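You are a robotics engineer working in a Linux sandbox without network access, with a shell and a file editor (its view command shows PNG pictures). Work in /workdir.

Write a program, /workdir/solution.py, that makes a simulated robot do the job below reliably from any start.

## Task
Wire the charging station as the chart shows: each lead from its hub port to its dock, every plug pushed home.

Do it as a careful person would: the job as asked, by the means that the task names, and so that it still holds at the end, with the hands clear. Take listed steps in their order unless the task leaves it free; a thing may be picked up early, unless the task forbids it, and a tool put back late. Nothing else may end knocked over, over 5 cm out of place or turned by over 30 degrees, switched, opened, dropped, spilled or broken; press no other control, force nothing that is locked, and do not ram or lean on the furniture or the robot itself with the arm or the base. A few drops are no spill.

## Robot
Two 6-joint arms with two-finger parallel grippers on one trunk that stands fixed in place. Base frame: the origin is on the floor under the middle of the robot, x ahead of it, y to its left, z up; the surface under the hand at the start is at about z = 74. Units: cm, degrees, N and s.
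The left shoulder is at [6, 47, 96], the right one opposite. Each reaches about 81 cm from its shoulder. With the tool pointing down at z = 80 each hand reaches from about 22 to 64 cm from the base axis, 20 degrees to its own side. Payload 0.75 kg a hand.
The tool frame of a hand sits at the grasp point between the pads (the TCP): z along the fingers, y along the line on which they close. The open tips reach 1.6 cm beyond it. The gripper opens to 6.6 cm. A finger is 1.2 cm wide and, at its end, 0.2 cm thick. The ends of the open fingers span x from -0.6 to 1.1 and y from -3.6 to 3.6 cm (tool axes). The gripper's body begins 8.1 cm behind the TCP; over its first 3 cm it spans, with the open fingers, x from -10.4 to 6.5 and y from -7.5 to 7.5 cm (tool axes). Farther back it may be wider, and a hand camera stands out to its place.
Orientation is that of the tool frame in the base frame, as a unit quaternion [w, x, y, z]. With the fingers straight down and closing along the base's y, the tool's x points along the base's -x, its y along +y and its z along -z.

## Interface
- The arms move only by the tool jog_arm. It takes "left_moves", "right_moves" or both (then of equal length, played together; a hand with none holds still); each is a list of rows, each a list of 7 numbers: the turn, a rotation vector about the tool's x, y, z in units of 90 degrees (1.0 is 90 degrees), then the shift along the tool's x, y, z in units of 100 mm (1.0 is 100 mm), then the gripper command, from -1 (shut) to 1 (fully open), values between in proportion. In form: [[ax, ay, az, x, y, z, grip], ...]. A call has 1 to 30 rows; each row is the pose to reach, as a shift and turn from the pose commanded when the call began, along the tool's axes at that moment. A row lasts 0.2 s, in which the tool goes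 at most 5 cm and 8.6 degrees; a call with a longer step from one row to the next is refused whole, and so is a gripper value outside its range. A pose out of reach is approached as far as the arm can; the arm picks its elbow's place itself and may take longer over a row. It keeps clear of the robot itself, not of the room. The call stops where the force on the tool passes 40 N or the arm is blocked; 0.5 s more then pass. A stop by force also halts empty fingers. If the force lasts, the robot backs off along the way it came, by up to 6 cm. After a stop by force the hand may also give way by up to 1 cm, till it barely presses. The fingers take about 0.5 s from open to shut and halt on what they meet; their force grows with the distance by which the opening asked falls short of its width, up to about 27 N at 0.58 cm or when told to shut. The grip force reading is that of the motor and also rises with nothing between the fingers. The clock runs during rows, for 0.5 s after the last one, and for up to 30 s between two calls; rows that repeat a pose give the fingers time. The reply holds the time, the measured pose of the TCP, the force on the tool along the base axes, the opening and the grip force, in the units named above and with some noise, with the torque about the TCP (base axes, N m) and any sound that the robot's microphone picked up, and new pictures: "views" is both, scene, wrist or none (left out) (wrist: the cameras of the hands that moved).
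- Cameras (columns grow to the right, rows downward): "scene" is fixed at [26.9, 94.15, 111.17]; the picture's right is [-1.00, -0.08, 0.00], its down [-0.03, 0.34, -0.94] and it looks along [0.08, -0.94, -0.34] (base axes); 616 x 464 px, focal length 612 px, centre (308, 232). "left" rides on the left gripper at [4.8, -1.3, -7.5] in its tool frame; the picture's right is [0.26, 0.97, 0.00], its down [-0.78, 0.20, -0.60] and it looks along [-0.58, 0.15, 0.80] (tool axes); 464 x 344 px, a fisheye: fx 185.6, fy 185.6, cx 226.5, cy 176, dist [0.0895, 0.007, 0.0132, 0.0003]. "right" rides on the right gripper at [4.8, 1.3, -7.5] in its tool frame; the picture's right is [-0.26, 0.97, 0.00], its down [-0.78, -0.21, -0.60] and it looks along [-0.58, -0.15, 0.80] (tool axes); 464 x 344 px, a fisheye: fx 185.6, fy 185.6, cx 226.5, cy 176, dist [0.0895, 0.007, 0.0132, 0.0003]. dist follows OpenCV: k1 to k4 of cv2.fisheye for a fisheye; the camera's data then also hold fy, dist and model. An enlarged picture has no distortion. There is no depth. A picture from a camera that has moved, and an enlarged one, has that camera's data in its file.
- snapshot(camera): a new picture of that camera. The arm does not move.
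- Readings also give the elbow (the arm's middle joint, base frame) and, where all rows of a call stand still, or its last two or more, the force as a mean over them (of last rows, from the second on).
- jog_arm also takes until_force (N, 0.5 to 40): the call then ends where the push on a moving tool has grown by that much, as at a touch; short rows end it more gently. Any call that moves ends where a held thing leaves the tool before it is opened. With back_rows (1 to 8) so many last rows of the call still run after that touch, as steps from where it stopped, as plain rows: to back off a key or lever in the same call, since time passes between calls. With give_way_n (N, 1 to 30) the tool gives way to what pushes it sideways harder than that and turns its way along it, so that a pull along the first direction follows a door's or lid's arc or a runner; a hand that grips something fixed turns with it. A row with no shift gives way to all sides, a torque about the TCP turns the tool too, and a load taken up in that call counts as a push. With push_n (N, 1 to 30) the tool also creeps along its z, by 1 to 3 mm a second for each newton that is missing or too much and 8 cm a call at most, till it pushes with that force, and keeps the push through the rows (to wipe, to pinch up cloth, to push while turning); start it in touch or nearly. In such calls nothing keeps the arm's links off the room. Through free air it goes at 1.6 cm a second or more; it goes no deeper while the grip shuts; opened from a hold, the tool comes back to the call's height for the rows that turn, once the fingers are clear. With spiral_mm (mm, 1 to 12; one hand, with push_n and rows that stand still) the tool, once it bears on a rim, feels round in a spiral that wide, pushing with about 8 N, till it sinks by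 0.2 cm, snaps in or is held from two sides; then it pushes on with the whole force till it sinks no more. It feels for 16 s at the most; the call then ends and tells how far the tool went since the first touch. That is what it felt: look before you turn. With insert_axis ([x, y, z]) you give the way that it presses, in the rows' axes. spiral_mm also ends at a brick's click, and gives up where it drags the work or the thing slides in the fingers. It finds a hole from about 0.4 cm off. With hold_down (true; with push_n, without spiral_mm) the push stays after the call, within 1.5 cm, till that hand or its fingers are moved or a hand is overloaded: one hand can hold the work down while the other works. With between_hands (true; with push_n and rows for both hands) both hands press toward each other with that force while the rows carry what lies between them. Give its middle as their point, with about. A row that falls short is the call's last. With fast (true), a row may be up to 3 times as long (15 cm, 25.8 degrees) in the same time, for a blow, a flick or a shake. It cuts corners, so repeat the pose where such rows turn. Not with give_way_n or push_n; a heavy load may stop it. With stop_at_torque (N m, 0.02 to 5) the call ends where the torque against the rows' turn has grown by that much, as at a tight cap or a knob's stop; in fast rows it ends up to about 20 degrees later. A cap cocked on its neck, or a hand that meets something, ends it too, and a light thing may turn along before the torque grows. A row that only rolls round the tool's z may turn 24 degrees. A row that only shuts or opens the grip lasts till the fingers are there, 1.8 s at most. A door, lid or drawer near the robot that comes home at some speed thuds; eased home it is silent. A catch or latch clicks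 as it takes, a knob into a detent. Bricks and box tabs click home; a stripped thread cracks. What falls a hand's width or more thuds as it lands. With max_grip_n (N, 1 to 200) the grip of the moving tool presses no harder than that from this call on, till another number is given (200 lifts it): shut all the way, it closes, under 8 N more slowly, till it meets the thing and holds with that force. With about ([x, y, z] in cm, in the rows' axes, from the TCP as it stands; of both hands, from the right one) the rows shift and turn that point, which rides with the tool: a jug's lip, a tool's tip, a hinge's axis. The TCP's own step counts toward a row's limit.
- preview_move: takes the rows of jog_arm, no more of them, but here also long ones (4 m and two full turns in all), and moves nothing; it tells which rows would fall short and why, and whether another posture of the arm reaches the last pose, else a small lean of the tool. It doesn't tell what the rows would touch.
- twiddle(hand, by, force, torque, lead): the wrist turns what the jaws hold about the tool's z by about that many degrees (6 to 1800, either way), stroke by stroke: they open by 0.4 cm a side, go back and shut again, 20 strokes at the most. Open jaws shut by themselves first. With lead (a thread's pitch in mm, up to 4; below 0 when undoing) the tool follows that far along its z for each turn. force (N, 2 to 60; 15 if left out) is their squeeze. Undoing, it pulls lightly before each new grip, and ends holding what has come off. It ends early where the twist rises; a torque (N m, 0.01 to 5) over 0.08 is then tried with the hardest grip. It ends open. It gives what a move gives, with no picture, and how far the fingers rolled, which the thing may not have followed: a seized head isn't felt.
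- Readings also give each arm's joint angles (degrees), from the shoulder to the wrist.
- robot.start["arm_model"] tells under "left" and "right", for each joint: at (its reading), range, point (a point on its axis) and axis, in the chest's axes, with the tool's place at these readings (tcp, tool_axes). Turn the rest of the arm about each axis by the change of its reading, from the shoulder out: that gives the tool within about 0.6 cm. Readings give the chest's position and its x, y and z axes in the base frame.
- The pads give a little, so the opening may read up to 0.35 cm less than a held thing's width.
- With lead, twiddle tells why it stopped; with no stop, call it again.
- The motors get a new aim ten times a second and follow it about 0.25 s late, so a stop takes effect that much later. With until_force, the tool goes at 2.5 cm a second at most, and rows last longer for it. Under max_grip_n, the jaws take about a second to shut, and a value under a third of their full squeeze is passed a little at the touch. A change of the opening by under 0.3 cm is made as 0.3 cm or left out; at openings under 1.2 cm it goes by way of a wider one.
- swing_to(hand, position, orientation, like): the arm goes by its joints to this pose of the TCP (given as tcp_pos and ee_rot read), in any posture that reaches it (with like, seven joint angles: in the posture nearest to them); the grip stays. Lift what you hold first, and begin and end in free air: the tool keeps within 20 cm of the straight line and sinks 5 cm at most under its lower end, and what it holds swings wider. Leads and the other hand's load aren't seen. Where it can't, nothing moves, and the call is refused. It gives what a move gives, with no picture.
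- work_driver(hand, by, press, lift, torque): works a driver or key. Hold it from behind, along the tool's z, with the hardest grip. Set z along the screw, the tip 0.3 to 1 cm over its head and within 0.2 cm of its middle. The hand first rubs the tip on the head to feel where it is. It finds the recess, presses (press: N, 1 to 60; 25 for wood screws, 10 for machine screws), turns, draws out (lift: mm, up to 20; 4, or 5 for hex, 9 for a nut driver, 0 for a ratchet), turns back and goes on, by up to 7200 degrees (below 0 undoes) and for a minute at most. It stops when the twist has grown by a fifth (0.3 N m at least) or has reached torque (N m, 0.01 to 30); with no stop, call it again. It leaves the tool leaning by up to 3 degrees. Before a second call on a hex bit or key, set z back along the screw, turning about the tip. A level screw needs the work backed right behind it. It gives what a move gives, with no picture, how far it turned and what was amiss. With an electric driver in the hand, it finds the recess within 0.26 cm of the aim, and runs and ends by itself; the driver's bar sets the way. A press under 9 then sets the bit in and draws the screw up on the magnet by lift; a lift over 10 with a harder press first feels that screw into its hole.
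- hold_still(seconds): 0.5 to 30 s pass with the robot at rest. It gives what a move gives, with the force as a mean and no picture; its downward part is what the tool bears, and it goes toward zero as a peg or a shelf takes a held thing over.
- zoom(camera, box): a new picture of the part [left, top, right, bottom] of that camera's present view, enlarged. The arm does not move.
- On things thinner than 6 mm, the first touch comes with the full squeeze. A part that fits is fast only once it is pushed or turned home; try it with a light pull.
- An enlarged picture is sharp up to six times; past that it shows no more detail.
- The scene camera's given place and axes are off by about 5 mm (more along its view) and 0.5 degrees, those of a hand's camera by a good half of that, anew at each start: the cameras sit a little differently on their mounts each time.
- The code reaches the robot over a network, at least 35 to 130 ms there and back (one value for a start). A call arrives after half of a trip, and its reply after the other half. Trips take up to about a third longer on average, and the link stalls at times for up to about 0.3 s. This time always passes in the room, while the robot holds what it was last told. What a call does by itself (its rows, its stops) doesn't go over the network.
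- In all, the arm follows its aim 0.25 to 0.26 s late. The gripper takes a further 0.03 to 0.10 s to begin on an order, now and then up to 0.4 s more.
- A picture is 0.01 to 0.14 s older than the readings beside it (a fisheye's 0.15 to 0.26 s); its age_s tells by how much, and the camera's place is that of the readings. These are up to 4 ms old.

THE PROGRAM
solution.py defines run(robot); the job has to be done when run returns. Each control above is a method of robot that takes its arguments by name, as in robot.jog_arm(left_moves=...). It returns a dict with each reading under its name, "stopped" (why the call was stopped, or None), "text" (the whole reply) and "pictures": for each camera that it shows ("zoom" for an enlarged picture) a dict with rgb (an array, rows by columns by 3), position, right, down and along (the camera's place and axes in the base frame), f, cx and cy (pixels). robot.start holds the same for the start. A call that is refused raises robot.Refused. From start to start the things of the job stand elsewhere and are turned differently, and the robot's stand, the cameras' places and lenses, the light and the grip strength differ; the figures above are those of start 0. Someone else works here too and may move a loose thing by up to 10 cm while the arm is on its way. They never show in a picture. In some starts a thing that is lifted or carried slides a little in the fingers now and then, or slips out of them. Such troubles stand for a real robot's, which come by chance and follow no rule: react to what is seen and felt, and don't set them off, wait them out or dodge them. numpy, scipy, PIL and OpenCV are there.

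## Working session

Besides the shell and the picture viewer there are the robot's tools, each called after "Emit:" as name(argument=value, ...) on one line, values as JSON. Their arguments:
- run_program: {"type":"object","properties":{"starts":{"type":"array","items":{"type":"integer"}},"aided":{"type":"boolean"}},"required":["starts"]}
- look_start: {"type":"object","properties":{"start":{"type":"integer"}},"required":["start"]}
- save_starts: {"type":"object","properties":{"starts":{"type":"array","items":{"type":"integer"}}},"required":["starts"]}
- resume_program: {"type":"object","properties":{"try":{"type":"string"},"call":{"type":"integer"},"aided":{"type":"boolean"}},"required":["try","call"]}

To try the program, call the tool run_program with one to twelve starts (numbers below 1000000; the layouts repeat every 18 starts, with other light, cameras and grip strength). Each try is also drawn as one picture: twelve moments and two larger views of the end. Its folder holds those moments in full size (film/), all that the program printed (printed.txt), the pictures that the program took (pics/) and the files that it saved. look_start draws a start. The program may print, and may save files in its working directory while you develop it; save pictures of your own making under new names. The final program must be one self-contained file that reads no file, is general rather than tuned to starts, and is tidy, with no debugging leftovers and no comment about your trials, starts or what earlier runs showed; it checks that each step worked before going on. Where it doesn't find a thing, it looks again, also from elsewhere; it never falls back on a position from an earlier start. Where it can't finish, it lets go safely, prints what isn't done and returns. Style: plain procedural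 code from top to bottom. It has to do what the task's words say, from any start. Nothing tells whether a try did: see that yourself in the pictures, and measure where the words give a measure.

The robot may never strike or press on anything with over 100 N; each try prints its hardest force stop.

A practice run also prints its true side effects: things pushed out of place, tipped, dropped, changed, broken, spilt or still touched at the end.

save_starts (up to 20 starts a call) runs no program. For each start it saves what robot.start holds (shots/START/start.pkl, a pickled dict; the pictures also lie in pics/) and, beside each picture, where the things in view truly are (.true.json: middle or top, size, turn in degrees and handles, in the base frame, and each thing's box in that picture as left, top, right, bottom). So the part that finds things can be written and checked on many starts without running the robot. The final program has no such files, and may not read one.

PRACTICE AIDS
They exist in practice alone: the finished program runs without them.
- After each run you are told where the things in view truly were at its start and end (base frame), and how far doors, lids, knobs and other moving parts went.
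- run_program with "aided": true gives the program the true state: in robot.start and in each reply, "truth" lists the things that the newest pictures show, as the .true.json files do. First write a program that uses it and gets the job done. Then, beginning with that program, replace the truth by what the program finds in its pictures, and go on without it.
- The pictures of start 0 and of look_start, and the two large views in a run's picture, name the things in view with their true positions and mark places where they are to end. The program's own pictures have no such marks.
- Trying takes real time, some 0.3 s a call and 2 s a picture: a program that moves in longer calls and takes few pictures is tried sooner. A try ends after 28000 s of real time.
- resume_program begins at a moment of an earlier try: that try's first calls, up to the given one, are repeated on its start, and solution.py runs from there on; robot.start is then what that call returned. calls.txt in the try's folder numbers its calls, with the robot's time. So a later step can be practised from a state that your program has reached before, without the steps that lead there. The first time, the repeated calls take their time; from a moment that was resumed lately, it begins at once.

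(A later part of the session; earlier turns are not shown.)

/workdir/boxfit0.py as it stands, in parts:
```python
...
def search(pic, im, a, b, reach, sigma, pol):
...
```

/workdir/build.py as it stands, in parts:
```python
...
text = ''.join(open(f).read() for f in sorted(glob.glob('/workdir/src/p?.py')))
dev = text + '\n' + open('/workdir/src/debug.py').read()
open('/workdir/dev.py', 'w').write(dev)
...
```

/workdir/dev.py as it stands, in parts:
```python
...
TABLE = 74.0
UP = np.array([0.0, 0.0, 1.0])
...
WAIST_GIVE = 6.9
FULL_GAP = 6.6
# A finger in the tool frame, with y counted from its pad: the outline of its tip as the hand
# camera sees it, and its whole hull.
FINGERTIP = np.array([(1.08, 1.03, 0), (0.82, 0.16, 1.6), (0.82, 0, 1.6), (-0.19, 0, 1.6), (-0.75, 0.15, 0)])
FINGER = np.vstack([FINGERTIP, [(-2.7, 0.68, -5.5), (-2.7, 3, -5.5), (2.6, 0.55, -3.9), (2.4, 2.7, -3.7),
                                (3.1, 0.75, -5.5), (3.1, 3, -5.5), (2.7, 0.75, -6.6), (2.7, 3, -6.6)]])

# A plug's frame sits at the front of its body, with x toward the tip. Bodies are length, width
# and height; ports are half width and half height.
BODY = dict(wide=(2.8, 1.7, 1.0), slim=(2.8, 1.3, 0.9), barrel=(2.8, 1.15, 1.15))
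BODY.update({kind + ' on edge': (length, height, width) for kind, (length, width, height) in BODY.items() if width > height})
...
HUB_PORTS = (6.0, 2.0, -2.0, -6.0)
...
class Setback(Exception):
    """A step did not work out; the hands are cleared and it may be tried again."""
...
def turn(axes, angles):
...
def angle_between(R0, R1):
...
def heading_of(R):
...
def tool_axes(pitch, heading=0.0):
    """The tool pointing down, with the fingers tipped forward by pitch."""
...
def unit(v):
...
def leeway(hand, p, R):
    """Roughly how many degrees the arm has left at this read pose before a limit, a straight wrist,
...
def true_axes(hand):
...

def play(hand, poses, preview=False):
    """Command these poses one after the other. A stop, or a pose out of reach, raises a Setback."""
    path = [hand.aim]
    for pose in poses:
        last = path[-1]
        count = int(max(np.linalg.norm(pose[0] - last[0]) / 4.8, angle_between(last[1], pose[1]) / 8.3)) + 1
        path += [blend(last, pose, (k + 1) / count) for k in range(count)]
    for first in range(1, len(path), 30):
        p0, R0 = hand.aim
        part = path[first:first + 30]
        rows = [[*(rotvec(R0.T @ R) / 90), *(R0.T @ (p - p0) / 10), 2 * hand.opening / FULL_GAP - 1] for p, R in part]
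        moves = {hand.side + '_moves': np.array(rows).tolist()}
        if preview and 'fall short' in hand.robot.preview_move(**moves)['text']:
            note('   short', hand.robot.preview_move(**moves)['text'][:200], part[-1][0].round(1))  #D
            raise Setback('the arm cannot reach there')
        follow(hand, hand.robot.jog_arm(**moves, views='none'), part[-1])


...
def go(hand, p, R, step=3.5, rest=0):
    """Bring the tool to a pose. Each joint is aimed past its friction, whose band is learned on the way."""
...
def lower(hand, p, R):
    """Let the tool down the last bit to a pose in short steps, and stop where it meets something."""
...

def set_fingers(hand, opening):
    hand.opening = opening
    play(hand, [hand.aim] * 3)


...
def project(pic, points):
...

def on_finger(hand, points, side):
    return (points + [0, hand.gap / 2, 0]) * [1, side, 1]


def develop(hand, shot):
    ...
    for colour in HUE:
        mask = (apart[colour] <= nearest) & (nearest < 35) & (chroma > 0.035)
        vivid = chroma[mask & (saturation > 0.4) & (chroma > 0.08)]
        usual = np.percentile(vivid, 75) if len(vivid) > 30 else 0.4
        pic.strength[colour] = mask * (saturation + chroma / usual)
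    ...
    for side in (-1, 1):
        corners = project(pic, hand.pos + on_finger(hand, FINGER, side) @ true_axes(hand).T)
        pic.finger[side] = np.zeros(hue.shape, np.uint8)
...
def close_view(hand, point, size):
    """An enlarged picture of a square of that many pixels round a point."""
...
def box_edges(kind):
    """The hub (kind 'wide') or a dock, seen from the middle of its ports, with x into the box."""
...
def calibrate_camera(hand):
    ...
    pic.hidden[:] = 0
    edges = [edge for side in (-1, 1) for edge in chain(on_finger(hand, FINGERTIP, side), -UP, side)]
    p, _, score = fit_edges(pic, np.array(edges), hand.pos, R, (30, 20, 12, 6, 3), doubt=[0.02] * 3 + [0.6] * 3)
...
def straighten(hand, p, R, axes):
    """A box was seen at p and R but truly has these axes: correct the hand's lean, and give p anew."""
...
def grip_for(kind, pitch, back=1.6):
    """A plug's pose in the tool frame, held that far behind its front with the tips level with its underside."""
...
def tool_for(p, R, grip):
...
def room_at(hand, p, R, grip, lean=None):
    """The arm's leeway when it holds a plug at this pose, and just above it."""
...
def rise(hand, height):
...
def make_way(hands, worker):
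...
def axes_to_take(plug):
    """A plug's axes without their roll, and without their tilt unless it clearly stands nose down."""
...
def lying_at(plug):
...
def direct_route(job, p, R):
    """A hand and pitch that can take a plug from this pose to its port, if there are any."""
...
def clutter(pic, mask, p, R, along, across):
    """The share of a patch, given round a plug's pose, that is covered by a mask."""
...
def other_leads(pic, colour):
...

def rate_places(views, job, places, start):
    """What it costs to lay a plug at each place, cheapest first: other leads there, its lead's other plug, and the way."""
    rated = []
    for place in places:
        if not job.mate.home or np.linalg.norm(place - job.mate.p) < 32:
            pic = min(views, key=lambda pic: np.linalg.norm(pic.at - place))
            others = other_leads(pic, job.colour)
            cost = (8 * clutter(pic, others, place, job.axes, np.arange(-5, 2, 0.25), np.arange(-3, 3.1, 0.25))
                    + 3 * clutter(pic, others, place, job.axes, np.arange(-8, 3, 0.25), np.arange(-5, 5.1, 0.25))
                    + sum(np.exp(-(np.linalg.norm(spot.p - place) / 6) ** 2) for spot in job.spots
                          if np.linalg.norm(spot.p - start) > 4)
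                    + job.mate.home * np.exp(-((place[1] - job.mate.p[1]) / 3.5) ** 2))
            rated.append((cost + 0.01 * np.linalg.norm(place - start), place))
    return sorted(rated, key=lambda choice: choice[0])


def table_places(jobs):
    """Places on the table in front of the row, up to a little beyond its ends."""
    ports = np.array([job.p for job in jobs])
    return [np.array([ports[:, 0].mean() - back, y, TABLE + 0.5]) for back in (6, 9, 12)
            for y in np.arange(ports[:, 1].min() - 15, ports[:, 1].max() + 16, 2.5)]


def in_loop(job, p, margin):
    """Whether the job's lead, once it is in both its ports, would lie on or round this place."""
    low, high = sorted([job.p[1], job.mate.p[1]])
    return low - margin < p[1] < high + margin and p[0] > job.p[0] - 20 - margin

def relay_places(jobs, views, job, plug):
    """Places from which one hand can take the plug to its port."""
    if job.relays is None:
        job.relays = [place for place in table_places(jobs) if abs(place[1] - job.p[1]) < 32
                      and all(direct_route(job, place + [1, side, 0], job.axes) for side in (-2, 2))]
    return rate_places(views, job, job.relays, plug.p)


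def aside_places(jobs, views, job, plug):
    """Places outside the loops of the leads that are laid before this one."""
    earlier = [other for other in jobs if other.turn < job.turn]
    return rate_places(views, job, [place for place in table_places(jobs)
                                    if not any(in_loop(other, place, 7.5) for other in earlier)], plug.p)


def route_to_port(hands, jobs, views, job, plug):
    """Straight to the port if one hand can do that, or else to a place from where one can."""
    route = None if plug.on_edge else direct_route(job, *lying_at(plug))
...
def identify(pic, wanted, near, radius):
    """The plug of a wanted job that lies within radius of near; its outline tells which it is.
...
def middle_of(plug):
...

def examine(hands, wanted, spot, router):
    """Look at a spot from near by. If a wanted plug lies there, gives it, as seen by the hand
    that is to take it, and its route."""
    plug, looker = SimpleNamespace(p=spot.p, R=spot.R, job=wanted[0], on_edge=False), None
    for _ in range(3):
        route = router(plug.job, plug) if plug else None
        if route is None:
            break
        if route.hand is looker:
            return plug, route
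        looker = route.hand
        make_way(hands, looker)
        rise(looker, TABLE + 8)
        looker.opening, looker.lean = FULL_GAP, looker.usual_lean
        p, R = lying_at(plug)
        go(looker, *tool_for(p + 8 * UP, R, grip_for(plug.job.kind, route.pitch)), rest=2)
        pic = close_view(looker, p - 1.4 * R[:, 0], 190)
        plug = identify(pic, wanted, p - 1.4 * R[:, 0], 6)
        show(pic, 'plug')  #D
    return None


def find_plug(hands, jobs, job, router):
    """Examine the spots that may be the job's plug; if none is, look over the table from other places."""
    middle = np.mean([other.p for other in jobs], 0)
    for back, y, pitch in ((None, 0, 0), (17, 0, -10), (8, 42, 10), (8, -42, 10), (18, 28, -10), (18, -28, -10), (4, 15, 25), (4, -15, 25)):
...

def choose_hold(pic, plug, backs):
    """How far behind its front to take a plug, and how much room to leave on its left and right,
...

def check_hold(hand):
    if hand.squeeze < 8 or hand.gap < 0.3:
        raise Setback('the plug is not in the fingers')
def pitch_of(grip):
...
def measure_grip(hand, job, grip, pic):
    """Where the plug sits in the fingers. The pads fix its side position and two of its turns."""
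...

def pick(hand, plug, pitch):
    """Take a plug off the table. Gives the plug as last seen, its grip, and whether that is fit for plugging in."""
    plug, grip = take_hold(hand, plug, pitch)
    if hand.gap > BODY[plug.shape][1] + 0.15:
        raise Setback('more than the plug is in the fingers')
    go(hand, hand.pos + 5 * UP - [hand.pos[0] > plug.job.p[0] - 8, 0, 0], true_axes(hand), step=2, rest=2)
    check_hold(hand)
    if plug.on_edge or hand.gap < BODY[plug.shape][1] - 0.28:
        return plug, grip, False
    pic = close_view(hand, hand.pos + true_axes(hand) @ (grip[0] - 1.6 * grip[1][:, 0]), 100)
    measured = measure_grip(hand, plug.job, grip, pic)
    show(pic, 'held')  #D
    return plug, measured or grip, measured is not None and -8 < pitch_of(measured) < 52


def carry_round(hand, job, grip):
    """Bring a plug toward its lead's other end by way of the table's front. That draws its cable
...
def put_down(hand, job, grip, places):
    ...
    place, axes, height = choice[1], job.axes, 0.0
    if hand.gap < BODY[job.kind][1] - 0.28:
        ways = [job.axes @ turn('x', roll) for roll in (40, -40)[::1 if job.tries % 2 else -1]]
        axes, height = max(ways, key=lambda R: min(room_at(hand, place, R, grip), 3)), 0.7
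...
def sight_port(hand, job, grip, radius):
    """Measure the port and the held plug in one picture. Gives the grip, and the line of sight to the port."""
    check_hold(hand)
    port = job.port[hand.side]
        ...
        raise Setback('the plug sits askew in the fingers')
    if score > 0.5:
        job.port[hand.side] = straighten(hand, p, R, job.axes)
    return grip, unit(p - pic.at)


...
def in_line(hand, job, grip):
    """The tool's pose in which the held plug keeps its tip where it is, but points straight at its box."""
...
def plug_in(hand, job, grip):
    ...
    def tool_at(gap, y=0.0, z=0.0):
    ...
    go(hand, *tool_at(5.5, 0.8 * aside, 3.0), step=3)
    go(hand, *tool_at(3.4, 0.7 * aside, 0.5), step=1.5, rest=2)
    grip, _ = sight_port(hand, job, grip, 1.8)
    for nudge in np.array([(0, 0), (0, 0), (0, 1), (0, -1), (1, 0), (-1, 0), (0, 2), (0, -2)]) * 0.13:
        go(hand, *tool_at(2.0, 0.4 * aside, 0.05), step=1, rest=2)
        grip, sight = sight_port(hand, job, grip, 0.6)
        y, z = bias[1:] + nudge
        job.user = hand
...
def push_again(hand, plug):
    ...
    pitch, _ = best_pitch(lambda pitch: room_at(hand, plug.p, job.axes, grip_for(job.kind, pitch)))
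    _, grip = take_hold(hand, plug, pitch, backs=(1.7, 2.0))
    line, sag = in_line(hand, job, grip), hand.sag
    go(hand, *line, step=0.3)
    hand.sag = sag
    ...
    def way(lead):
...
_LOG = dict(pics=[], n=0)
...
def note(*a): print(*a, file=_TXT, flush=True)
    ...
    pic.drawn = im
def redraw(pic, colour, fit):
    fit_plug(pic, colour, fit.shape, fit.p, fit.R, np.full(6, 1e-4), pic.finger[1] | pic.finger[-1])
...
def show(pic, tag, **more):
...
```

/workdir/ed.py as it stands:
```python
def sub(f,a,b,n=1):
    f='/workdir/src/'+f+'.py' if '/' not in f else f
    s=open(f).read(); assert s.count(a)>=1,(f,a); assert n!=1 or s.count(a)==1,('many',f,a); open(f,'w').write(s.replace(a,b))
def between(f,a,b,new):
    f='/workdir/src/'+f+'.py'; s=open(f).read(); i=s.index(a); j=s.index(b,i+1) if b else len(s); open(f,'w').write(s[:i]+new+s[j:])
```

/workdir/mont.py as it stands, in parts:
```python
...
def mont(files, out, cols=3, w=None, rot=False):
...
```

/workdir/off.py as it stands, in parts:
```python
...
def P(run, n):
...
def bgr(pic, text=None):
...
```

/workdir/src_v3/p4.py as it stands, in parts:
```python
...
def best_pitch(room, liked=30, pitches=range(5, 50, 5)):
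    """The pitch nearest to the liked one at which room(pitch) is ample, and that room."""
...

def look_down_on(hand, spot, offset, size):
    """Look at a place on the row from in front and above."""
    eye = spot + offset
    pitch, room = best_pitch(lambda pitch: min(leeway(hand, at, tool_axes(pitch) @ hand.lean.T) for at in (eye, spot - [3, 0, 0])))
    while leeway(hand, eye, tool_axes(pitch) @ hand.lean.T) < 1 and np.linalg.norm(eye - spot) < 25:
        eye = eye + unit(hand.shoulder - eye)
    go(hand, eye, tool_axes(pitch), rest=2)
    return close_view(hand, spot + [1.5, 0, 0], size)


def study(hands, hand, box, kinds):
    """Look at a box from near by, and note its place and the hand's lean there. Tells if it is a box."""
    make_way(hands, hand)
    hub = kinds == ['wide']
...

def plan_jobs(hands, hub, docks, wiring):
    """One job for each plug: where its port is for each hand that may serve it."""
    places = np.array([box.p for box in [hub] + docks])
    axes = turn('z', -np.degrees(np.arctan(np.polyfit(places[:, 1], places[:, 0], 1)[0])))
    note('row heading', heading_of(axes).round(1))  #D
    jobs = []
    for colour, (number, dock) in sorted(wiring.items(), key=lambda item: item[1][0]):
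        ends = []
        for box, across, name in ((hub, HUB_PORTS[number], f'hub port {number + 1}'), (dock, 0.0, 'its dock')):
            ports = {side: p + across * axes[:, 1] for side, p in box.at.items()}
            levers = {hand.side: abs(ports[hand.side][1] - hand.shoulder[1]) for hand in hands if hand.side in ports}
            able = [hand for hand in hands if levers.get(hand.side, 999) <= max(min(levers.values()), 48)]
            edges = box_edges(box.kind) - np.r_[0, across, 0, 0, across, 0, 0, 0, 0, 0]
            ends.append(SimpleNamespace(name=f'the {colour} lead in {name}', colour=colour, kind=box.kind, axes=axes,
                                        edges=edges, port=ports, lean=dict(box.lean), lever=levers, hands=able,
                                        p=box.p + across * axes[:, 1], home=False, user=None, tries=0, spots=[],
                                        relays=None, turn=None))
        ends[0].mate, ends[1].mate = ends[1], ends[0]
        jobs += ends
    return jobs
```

View /workdir/v/a.png

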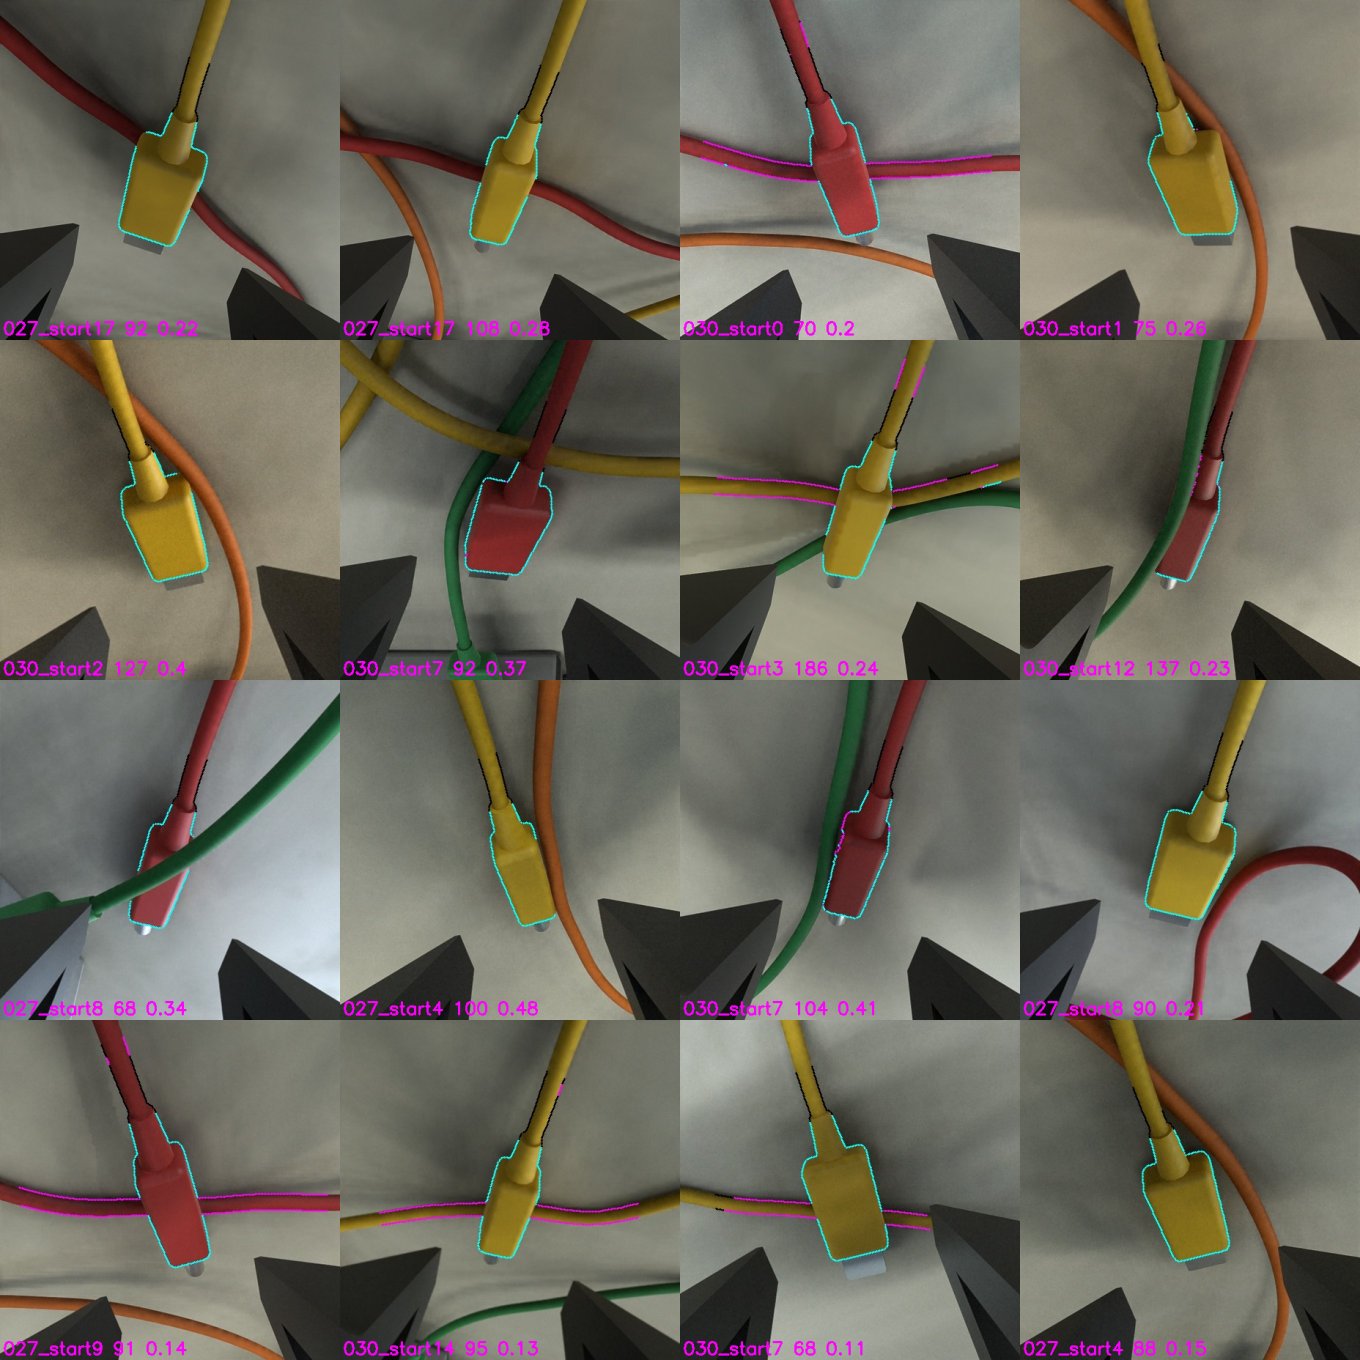

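```bash
cd /workdir && cp -r src src_v4
python3 - <<'E'
from ed import *
# --- p1
sub('p1', "FULL_GAP = 6.6\n", "FULL_GAP = 6.6\nGENTLE_GRIP, FULL_GRIP = 8, 200\n")
sub('p1', "(3.1, 0.75, -5.5), (3.1, 3, -5.5), (2.7, 0.75, -6.6), (2.7, 3, -6.6)]])\n",
 "(3.1, 0.75, -5.5), (3.1, 3, -5.5), (2.7, 0.75, -6.6), (2.7, 3, -6.6)]])\nFINGER_POINTS = np.vstack([np.linspace(a, b, 9) for a in FINGERTIP for b in FINGER])\n")
sub('p1', "barrel=(2.8, 1.15, 1.15))", "barrel=(2.8, 1.15, 1.15), cable=(1.0, 0.5, 0.5))")
sub('p1', "def play(hand, poses, preview=False):", "def play(hand, poses, preview=False, **options):")
sub('p1', "hand.robot.jog_arm(**moves, views='none')", "hand.robot.jog_arm(**moves, **options, views='none')")
sub('p1', """def set_fingers(hand, opening):
    hand.opening = opening
    play(hand, [hand.aim] * 3)
""", """def set_fingers(hand, opening, force=FULL_GRIP):
    hand.opening = opening
    play(hand, [hand.aim] * 3, max_grip_n=force)
""")
sub('p1', """def on_finger(hand, points, side):
    return (points + [0, hand.gap / 2, 0]) * [1, side, 1]
""", """def on_finger(points, gap, side):
    return (points + [0, gap / 2, 0]) * [1, side, 1]
""")
sub('p1', "on_finger(hand, FINGER, side)", "on_finger(FINGER, hand.gap, side)")
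sub('p2', "on_finger(hand, FINGERTIP, side)", "on_finger(FINGERTIP, hand.gap, side)")
# --- p4
between('p4', "def look_down_on", "def study", '''def look_down_on(hand, spot, offset, size):
    """Look at a place on the row from in front and above, or from as near to there as the arm gets."""
    for pull in range(25):
        shift = pull * unit((hand.shoulder - spot) * [1, 1, 0])
        pitch, room = best_pitch(lambda pitch: min(leeway(hand, spot + shift + at, tool_axes(pitch) @ hand.lean.T)
                                                   for at in (offset, [-3, 0, 0])))
        if room > 1:
            break
    go(hand, spot + shift + offset, tool_axes(pitch), rest=2)
    return close_view(hand, spot + [1.5, 0, 0], size)


''')
between('p4', "def plan_jobs", None, '''def plan_jobs(hands, hub, docks, wiring):
    """One job for each plug: where its port is for each hand, and which hands may serve it."""
    boxes = [hub] + docks
    places = np.array([box.p for box in boxes])
    axes = turn('z', -np.degrees(np.arctan(np.polyfit(places[:, 1], places[:, 0], 1)[0])))
    note('row heading', heading_of(axes).round(1))  #D
    jobs = []
    for colour, (number, dock) in sorted(wiring.items(), key=lambda item: item[1][0]):
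        ends = []
        for box, across, name in ((hub, HUB_PORTS[number], f'hub port {number + 1}'), (dock, 0.0, 'its dock')):
            ports = {hand.side: box.at.get(hand.side, box.p) + across * axes[:, 1] for hand in hands}
            leans = {hand.side: box.lean.get(hand.side, hand.usual_lean) for hand in hands}
            levers = {hand.side: abs(ports[hand.side][1] - hand.shoulder[1]) for hand in hands}
            able = [hand for hand in hands if levers[hand.side] <= max(min(levers.values()), 48)]
            edges = box_edges(box.kind) - np.r_[0, across, 0, 0, across, 0, 0, 0, 0, 0]
            ends.append(SimpleNamespace(name=f'the {colour} lead in {name}', colour=colour, kind=box.kind, axes=axes,
                                        edges=edges, port=ports, lean=leans, lever=levers, hands=able, boxes=boxes,
                                        p=box.p + across * axes[:, 1], home=False, user=None, tries=0, spots=[],
                                        relays=None, laid=[], mishaps=[], turn=None))
        ends[0].mate, ends[1].mate = ends[1], ends[0]
        jobs += ends
    return jobs


''')
E
tail -c 200 src/p4.py | cat -A | tail -5; head -c 100 src/p5.py; grep -n "gap" runs/030_start2/calls.txt | head -3; sed -n 1,3p runs/030_start2/calls.txt
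```

```text
        ends[0].mate, ends[1].mate = ends[1], ends[0]$
        jobs += ends$
    return jobs$
$
$
# ---------------------------------------------------------------- where a plug can be taken

def ax1 0.1 s preview_move
2 2.4 s jog_arm
3 2.5 s zoom
```

```bash
cd /workdir && python3 - <<'E'
from ed import *
sub('p4', "relays=None, laid=[], mishaps=[], turn=None", "relays=None, laid_at=[], picked_at=[], turn=None")
between('p5', "def rate_places", "def in_loop", '''def rate_places(views, job, places, start):
    """Add to the cost of each (cost, place) what speaks against laying a plug there: other leads, its lead's
    other plug, having been laid there before, and the way. Gives them cheapest first."""
    shunned = [spot.p for spot in job.spots if np.linalg.norm(spot.p - start) > 4]
    rated = []
    for cost, place in places:
        if not job.mate.home or np.linalg.norm(place - job.mate.p) < 32:
            pic = min(views, key=lambda pic: np.linalg.norm(pic.at - place))
            others = other_leads(pic, job.colour)
            cost += (8 * clutter(pic, others, place, job.axes, np.arange(-5, 2, 0.25), np.arange(-3, 3.1, 0.25))
                     + 3 * clutter(pic, others, place, job.axes, np.arange(-8, 3, 0.25), np.arange(-5, 5.1, 0.25))
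                     + sum(np.exp(-(np.linalg.norm(p - place) / 6) ** 2) for p in shunned)
                     + sum(np.exp(-(np.linalg.norm(p - place) / 3) ** 2) for p in job.laid_at)
                     + job.mate.home * np.exp(-((place[1] - job.mate.p[1]) / 3.5) ** 2))
            rated.append((cost + 0.01 * np.linalg.norm(place - start), place))
    return sorted(rated, key=lambda choice: choice[0])


def table_places(jobs):
    """Places on the table in front of the row, up to a little beyond its ends."""
    ports = np.array([job.p for job in jobs])
    return [np.array([ports[:, 0].mean() - back, y, TABLE + 0.5]) for back in (6, 9, 12, 15)
            for y in np.arange(ports[:, 1].min() - 15, ports[:, 1].max() + 16, 2.5)]


''')
between('p5', "def relay_places", "def route_to_port", '''def relay_places(jobs, views, job, plug):
    """Places from which one hand can take the plug to its port, best even if its cable swings it round when it is let go."""
    if job.relays is None:
        swings = [([0, shift, 0], job.axes @ turn('z', angle)) for shift, angle in ((1.5, 45), (1, 25), (-1, -25), (-1.5, -45))]
        job.relays = [(0.35 * sum(not direct_route(job, place + shift, R) for shift, R in swings), place)
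                      for place in table_places(jobs) if abs(place[1] - job.p[1]) < 32 and direct_route(job, place, job.axes)]
    return rate_places(views, job, job.relays, plug.p)


def aside_places(jobs, views, job, plug):
    """Places outside the loops of the leads that are laid before this one."""
    earlier = [other for other in jobs if other.turn < job.turn]
    return rate_places(views, job, [(0, place) for place in table_places(jobs)
                                    if not any(in_loop(other, place, 7.5) for other in earlier)], plug.p)


''')
between('p5', "def examine", "def find_plug", '''def examine(hands, wanted, spot, router):
    """Look at a spot from near by. If a wanted plug lies there, gives it, as seen by the hand
    that is to take it, and its route."""
    plug, looker = SimpleNamespace(p=spot.p, R=spot.R, job=wanted[0], on_edge=False), None
    for _ in range(3):
        route = router(plug.job, plug)
        if route is None:
            return None
        if route.hand is looker:
            break
        looker = route.hand
        make_way(hands, looker)
        rise(looker, TABLE + 8)
        looker.opening, looker.lean = FULL_GAP, looker.usual_lean
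        p, R = lying_at(plug)
        go(looker, *tool_for(p + 8 * UP, R, grip_for(plug.job.kind, route.pitch)), rest=2)
        pic = close_view(looker, p - 1.4 * R[:, 0], 190)
        plug = identify(pic, wanted, p - 1.4 * R[:, 0], 6)
        show(pic, 'plug')  #D
        if plug is None:
            return None
    return plug, route


''')
between('p5', "def choose_hold", "def check_hold", '''def box_clearance(hand, job, p, R, opening):
    """How far the fingers, opened that wide at this pose, stay from the hub and the docks."""
    points = p + np.vstack([on_finger(FINGER_POINTS, opening, side) for side in (-1, 1)]) @ R.T
    gaps = []
    for box in job.boxes:
        x, y, z = ((points - box.at.get(hand.side, box.p)) @ job.axes).T
        gaps.append(np.max([-x, x - 6.7, np.abs(y) - (9 if box.kind == 'wide' else 4.5), z - 1.8], 0).min())
    return min(gaps)


def hemmed_in(pic, plug):
    """Whether another lead runs close along a plug, or over it."""
    length, width, height = BODY[plug.shape]
    others = other_leads(pic, plug.job.colour)
    beside = max(np.mean([clutter(pic, others, plug.p, plug.R, [along], side * (width / 2 + np.arange(0, 0.7, 0.05))) > 0.15
                          for along in np.arange(-length, 0, 0.2)]) for side in (-1, 1))
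    over = clutter(pic, others, plug.p + 0.3 * UP, plug.R, np.arange(-length - 2.5, -0.3, 0.05), [0])
    note('   hemmed', round(beside, 2), round(over, 2))  #D
    return beside > 0.7 or over > 0.04


def rate_hold(pic, cables, p, R, shape):
    """A hold on a thing at p, with the room on either side chosen so that the fingers meet the least of these cables."""
    _, width, height = BODY[shape]

    def crowding(side, room):
        across = side * np.arange(width / 2 + 0.1, width / 2 + room + 0.45, 0.1)
        met = sum(weight * clutter(pic, cables, p + z * UP, R, np.linspace(-0.9, 0.8, 9), across)
                  for z, weight in ((0.25 - height / 2, 1), (0.25 + height / 2, 0.3)))
        return met * (room + 0.35) - 0.02 * room

    left, right = (min((0.25, 0.45, 0.8), key=partial(crowding, side)) for side in (1, -1))
    return SimpleNamespace(p=p + (left - right) / 2 * R[:, 1], R=R, shape=shape, opening=width + left + right,
                           cost=crowding(1, left) + crowding(-1, right))


def hold_on_body(pic, plug, pitch, backs=(1.1, 1.4, 1.7, 2.0, 2.3)):
    """The best hold on a plug at one of these distances behind its front."""
    length, width, height = BODY[plug.shape]
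    cables = pic.lead[plug.job.colour].astype(np.uint8)
    block = np.array(list(product((0.2, -length - 0.2), (-0.5 * width - 0.15, 0.5 * width + 0.15), (-0.6 * height, 0.6 * height))))
    neck = np.array(list(product([-length - 2], (-0.45, 0.45), (-0.45, 0.45))))
    cv2.fillConvexPoly(cables, cv2.convexHull(project(pic, plug.p + np.vstack([block, neck]) @ plug.R.T).astype(np.int32)), 0)
    cables |= other_leads(pic, plug.job.colour)
    R, holds = axes_to_take(plug), []
    for back in backs:
        hold = rate_hold(pic, cables, plug.p - back * R[:, 0], R, plug.shape)
        hold.back, hold.pitch = back, pitch
        holds.append(hold)
    return min(holds, key=lambda hold: hold.cost + 0.03 * abs(hold.back - 1.7))


def trace_cable(pic, plug):
    """Poses along the cable behind a plug, a centimetre apart."""
    likely = pic.lead[plug.job.colour] + 0.5 * other_leads(pic, plug.job.colour)
    p, R = plug.p - 3.8 * plug.R[:, 0], turn('z', heading_of(plug.R))
    poses = []
    for _ in range(8):
        R = R @ turn('z', max(range(-24, 25, 3), key=lambda bend: clutter(
            pic, likely, p, R @ turn('z', bend), np.arange(-2.5, 0, 0.2), (-0.2, 0, 0.2)) - 0.002 * abs(bend)))
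        p = p - R[:, 0]
        poses.append((p, R))
    return poses


def hold_on_cable(hand, pic, plug, pitch):
    """The best hold on a plug's cable: in reach, clear of the boxes and of other leads, and behind any that lie over it."""
    own, others = pic.lead[plug.job.colour], other_leads(pic, plug.job.colour)
    holds = []
    for back, (p, R) in enumerate(trace_cable(pic, plug), 5):
        seen, covered = (clutter(pic, mask, p, R, np.arange(-0.5, 0.5, 0.1), [0]) for mask in (own, others))
        if covered > 0.25:
            for hold in holds:
                hold.cost += 0.3
        hold = rate_hold(pic, others, np.r_[p[:2], TABLE + 0.25], R, 'cable')
        hold.back = back
        hold.pitch, room = best_pitch(lambda pitch: room_at(hand, hold.p, R, grip_for('cable', pitch, 0)), pitch, range(-25, 50, 5))
        clearance = box_clearance(hand, plug.job, *tool_for(hold.p, R, grip_for('cable', hold.pitch, 0)), hold.opening)
        note('      cable', back, p.round(1), round(heading_of(R)), round(seen, 2), round(covered, 2), round(hold.cost, 2), hold.opening, hold.pitch, round(room, 1), round(clearance, 1))  #D
        mark(pic, p)  #D
        if seen > 0.8 and room > 0 and clearance > 0.7:
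            holds.append(hold)
    if not holds:
        raise Setback('the lead is too hemmed in to be taken')
    return min(holds, key=lambda hold: hold.cost + 0.01 * hold.back)


def look_closely(hand, plug, pitch, back=1.6, height=2.8, size=130):
    """Hover over a lead that far behind its plug's front. Gives the plug as seen from there, and the picture."""
    for _ in range(3):
        p, R = tool_for(plug.p, axes_to_take(plug), grip_for(plug.shape, pitch, back))
        go(hand, p + height * UP, R, step=2.5, rest=2)
        pic = close_view(hand, plug.p - back * plug.R[:, 0], size)
        guess, plug = plug, identify(pic, [plug.job], middle_of(plug), 4)
        show(pic, 'near')  #D
        if plug is None:
            raise Setback('the plug is no longer where it was seen')
        if np.linalg.norm(plug.p - guess.p) < 1.2 and angle_between(plug.R, guess.R) < 15:
            break
    return plug, pic


def close_on(hand, hold):
    """Lower the fingers round a hold and shut them, gently at first. If their gap shows that they have
    caught more or less than that, they open and rise again. Tells whether they hold it."""
    _, width, height = BODY[hold.shape]
    p, R = tool_for(hold.p, hold.R, grip_for(hold.shape, hold.pitch, 0))
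    hand.opening = hold.opening
    go(hand, p + 1.6 * UP, R, step=0.5)
    lower(hand, p, R)
    set_fingers(hand, 0, GENTLE_GRIP)
    note('   grip', hold.shape, hold.back, round(hold.opening - width, 2), round(hold.cost, 2), 'down', (hand.pos - p).round(2), hand.force, 'gap', round(hand.gap - width, 2), hand.squeeze, _LOG['t'])  #D
    if min(width, height) - 0.3 < hand.gap < width + 0.12:
        set_fingers(hand, 0)
        check_hold(hand)
        return True
    set_fingers(hand, hold.opening)
    go(hand, p + 3 * UP, R, step=1)
    return False


def grip_in(plug, hold):
    """The plug's pose in the tool frame that is to be expected of a hold."""
    tilt = np.degrees(np.arcsin(hold.R[2, 0]) - np.arcsin(plug.R[2, 0]))
    p, R = grip_for(plug.shape, hold.pitch, hold.back)
    return p, R if hold.shape == 'cable' else R @ turn('y', tilt)


def take_hold(hand, plug, pitch):
    """Grip a plug by its body if that lies free, and else, or if that has failed here twice, by its cable.
    Gives the plug as last seen, and the hold."""
    job = plug.job
    failures = sum(np.linalg.norm(p - plug.p) < 1.5 for p in job.picked_at)
    job.picked_at.append(plug.p)
    hand.opening = BODY[plug.shape][1] + 2.2
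    clearance = box_clearance(hand, job, *tool_for(*lying_at(plug), grip_for(plug.shape, pitch)), hand.opening)
    note('   clearance', round(clearance, 1), failures)  #D
    if failures % 3 < 2 and clearance > 0.7:
        plug, pic = look_closely(hand, plug, pitch)
        hold = hold_on_body(pic, plug, pitch)
        if not hemmed_in(pic, plug) and close_on(hand, hold):
            return plug, hold
    hand.opening = FULL_GAP
    rise(hand, TABLE + 8)
    hover, _ = best_pitch(lambda pitch: room_at(hand, plug.p + 3 * UP, axes_to_take(plug), grip_for(plug.shape, pitch, 5)),
                          pitch, range(-25, 50, 5))
    plug, pic = look_closely(hand, plug, hover, back=5, height=6, size=230)
    hold = hold_on_cable(hand, pic, plug, pitch)
    mark(pic, hold.p, 9); show(pic, 'near')  #D
    hand.opening = hold.opening
    go(hand, *tool_for(hold.p + 4 * UP, hold.R, grip_for('cable', hold.pitch, 0)), step=2)
    if not close_on(hand, hold):
        raise Setback('the cable did not come between the fingers by itself')
    return plug, hold


''')
sub('p5', "hand.squeeze < 8 or hand.gap < 0.3", "hand.squeeze < 8 or hand.gap < 0.15")
between('p5', "def pick(", "def carry_round", '''def pick(hand, plug, pitch):
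    """Take a plug off the table. Gives the plug as last seen, its grip, and whether that is fit for plugging in."""
    plug, hold = take_hold(hand, plug, pitch)
    grip = grip_in(plug, hold)
    go(hand, hand.pos + 5 * UP - [hand.pos[0] > plug.job.p[0] - 8, 0, 0], true_axes(hand), step=2, rest=2)
    check_hold(hand)
    if hand.gap < BODY[plug.job.kind][1] - 0.28:
        note('   unsound', hand.gap, hand.squeeze)  #D
        return plug, grip, False
    pic = close_view(hand, hand.pos + true_axes(hand) @ (grip[0] - 1.6 * grip[1][:, 0]), 100)
    measured = measure_grip(hand, plug.job, grip, pic)
    show(pic, 'held')  #D
    return plug, measured or grip, measured is not None and -8 < pitch_of(measured) < 52


''')
sub('p5', "    if hand.gap < BODY[job.kind][1] - 0.28:\n        ways", "    job.laid_at.append(place)\n    if BODY['cable'][1] + 0.12 < hand.gap < BODY[job.kind][1] - 0.28:\n        ways")
# never push blind
sub('p5', "Gives the grip, and the line of sight to the port.\"\"\"", "Gives the grip, and the line of sight to the port\n    if that was seen.\"\"\"")
sub('p5', """    if score > 0.5:
        job.port[hand.side] = straighten(hand, p, R, job.axes)
    return grip, unit(p - pic.at)
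""", """    if score < 0.5:
        return grip, None
    job.port[hand.side] = straighten(hand, p, R, job.axes)
    return grip, unit(p - pic.at)
""")
sub('p5', """    go(hand, *tool_at(3.4, 0.7 * aside, 0.5), step=1.5, rest=2)
    grip, _ = sight_port(hand, job, grip, 1.8)
""", """    for y, z in ((0.7, 0.5), (1.8, 0.8), (-0.4, 0.5), (2.8, 1.5), (0.7, 2.0)):
        go(hand, *tool_at(3.4, y * aside, z), step=1.5, rest=2)
        grip, sight = sight_port(hand, job, grip, 1.8)
        if sight is not None:
            break
    else:
        raise Setback('the port could not be made out')
""")
sub('p5', """        grip, sight = sight_port(hand, job, grip, 0.6)
""", """        grip, nearer_sight = sight_port(hand, job, grip, 0.6)
        sight = sight if nearer_sight is None else nearer_sight
""")
sub('p5', """    _, grip = take_hold(hand, plug, pitch, backs=(1.7, 2.0))
    line, sag = in_line(hand, job, grip), hand.sag
""", """    hand.opening = BODY[job.kind][1] + 2.2
    seen, pic = look_closely(hand, plug, pitch)
    hold = hold_on_body(pic, seen, pitch, backs=(1.7, 2.0))
    if not close_on(hand, hold):
        raise Setback('the plug did not come between the fingers by itself')
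    grip = grip_in(seen, hold)
    line, sag = in_line(hand, job, grip), hand.sag
""")
sub('/workdir/src/debug.py', "def redraw", """def mark(pic, p, r=3):
    pic.drawn = getattr(pic, 'drawn', pic.raw[..., ::-1].astype(np.uint8)).copy()
    cv2.circle(pic.drawn, tuple(int(v) for v in project(pic, p).clip(-999, 999)), r, (255, 0, 0), 1)
def redraw""")
E
python3 build.py && python3 -m pyflakes dev.py 2>/dev/null | head; for s in 3 12; do grep -n "   port" runs/030_start$s/notes.txt | cut -c1-120 | head -14; done
```

```text
76:   port [ 0.03 -0.33  0.12] [-0.4 -0.3  0.2] 0.91 13.2 [-0.03  0.03  0.02]
79:   port [0.   0.03 0.02] [ 0.   0.  -0.1] 0.86 13.3 [-0.   -0.    0.01]
151:   port [-0.07  0.08 -0.18] [-0.8 -0.   0.4] 0.2 1.5 [ 0.07 -0.88  0.01]
154:   port [ 0.11  0.09 -0.18] [-0.8 -0.   0.4] 0.21 1.0 [-0.11 -0.45  0.41]
168:   port [-0.38 -0.07  0.06] [-0.8  0.1  0.4] 0.21 1.2 [ 0.38  0.54 -0.29]
182:   port [ 0.17  0.03 -0.17] [-0.8 -0.   0.3] 0.15 1.2 [-0.17 -0.43  0.37]
196:   port [ 0.29  0.29 -0.25] [-0.8 -0.1  0.4] 0.25 1.1 [-0.29 -0.66  0.42]
210:   port [-0.01 -0.13 -0.06] [-0.7 -0.   0.3] 0.27 1.1 [ 0.01  0.56 -0.07]
224:   port [-0.01 -0.02 -0.02] [-0.6 -0.   0.3] 0.35 1.9 [ 0.02 -0.55  0.02]
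238:   port [-0.04 -0.04  0.  ] [-0.7 -0.1  0.4] 0.41 2.5 [ 0.04 -0.52 -0.  ]
252:   port [-0.34  0.02  0.14] [-0.7  0.   0.3] 0.2 1.2 [ 0.34  0.45 -0.28]
289:   port [-0.06 -0.17 -0.16] [-1.  -0.   0.4] 0.25 0.9 [0.06 1.7  0.9 ]
292:   port [ 0.19  0.04 -0.23] [-1.  -0.1  0.5] 0.21 1.1 [-0.19  0.16 -0.03]
306:   port [-0.44 -0.32  0.04] [-0.7  0.1  0.3] 0.23 1.2 [ 0.44  0.79 -0.3 ]
57:   port [ 0.32  0.04 -0.04] [-0.1 -1.8 -0. ] 0.41 1.2 [-0.32 -0.91  0.41]
60:   port [ 0.08  0.18 -0.06] [-0.2 -0.5  0. ] 0.27 0.9 [-0.08 -0.28  0.56]
74:   port [ 0.31 -0.15 -0.14] [-0.1 -0.8  0.1] 0.3 1.1 [-0.31  0.25  0.64]
88:   port [ 1.59 -0.08 -0.57] [ 0.8  1.5 -0.3] 0.43 1.0 [-1.59  0.55  0.21]
102:   port [ 1.1  -0.35 -0.38] [ 1.2  2.2 -0.3] 0.36 0.9 [-1.1   0.52  0.94]
116:   port [ 2.06 -0.36 -0.73] [ 1.2  1.4 -0.3] 0.4 0.9 [-2.06  0.86  0.43]
130:   port [-0.17 -0.17  0.11] [ 1.   1.1 -0.3] 0.33 0.8 [ 0.17  0.7  -0.38]
145:   port [ 1.35  0.01 -0.48] [ 1.2  2.  -0.3] 0.42 0.9 [-1.35  0.29  0.28]
160:   port [ 1.6  -0.14 -0.57] [ 1.2  1.8 -0.3] 0.36 0.8 [-1.59  0.64  0.27]
197:   port [-0.43  0.96 -0.08] [ 0.8  0.6 -0.2] 0.85 5.9 [ 0.44 -0.16 -0.25]
200:   port [ 0.12 -0.12  0.02] [-0.1 -0.2  0.1] 0.89 15.0 [-0.12  0.02  0.08]
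214:   port [-0.01  0.03  0.  ] [0.1 0.  0.1] 0.91 14.7 [ 0.01  0.01 -0.  ]
294:   port [ 0.06  0.05 -0.02] [-0.2 -0.1  0.1] 0.9 14.4 [-0.06 -0.02  0.02]
297:   port [-0.03 -0.05  0.03] [ 0.  -0.3 -0.1] 0.86 14.4 [ 0.03  0.02 -0.03]
```

```bash
cd /workdir && cat > t_hem.py <<'E'
from off import *
import dev
out=[]
dev.note=lambda *a: out.append(a)
ims=[]; ports=[]
for f in sorted(glob.glob('runs/030_*/notes.txt')+glob.glob('runs/027_*/notes.txt')):
    run=f.split('/')[1]; Ls=open(f).read().split('\n')
    for i,l in enumerate(Ls):
        if l.startswith('JOB'): colour=l.split()[2]; kind=None
        if l.startswith('aside'): colour=l.split()[1]; kind=re.search(r'(wide|slim|barrel)( on edge)?',l)[0]
        if l.startswith('route'): kind=re.search(r'(wide|slim|barrel)( on edge)?',l)[0]
        m=re.match(r'   port \[.*?\] \[.*?\] (\S+) (\S+)',l)
        if m: ports.append((float(m[1]),float(m[2]),kind,run))
        if l.startswith('   grip') and kind:
            n=int(re.search(r'pic (\d+)',Ls[i-1])[1]); a=re.findall(r'array\(\[(.*?)\]\)',Ls[i-2]); p=np.array(eval(a[0])); e=eval(a[1])
            if not glob.glob(f'runs/{run}/pics/*.png'): continue
            hand,pic=P(run,n)
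            plug=SimpleNamespace(p=p,R=turn('ZYX',e),shape=kind,job=SimpleNamespace(colour=colour))
            h=dev.hemmed_in(pic,plug); _,b,o=out[-1]
            if b>0.35 or o>0.0:
                print(run,n,colour,kind,b,o,h)
                ims.append(bgr(pic,f'{run[4:]} {n} b{b} o{o}'))
mont(ims,'v/a.png',6,250)
P_=np.array([p[:2] for p in ports]); print(len(P_))
for p in sorted(ports):
    if p[0]>0.42 and (p[0]<0.7 or p[1]<5): print(p)
E
python3 t_hem.py
```

```text
027_start17 92 yellow wide 0.36 0.0 False
027_start4 88 yellow wide 0.5 0.0 False
027_start4 100 yellow barrel 1.0 0.0 True
027_start4 104 yellow barrel 0.64 0.0 False
027_start4 109 yellow barrel 0.43 0.0 False
027_start8 68 red barrel 0.43 0.19 True
027_start8 90 yellow wide 0.79 0.0 True
027_start9 25 yellow wide 0.5 0.0 False
030_start1 75 yellow wide 1.0 0.0 True
030_start1 92 yellow barrel 0.36 0.0 False
030_start12 137 red barrel 0.5 0.0 False
030_start12 160 red barrel 0.36 0.0 False
030_start13 56 orange wide 0.14 0.13 True
030_start2 127 yellow wide 1.0 0.0 True
030_start2 139 yellow barrel 1.0 0.0 True
030_start2 161 yellow barrel 0.57 0.21 True
030_start3 46 red wide 0.36 0.0 False
030_start3 190 yellow barrel 0.36 0.0 False
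030_start6 75 yellow barrel 0.36 0.0 False
030_start7 92 red wide 1.0 0.0 True
030_start7 104 red barrel 1.0 0.0 True
030_start7 108 red barrel 1.0 0.0 True
304
(0.43, 1.0, 'slim', '030_start12')
(0.64, 18.7, 'wide', '030_start3')
(0.66, 18.1, 'wide', '030_start3')
(0.69, 17.7, 'wide', '027_start9')
(0.69, 21.4, 'wide', '030_start1')
(0.82, 1.5, 'barrel', '030_start0')
(0.85, 4.8, 'barrel', '030_start1')
(0.89, 4.6, 'barrel', '027_start4')
(0.9, 4.6, 'barrel', '030_start3')
(0.94, 4.9, 'barrel', '030_start13')
```

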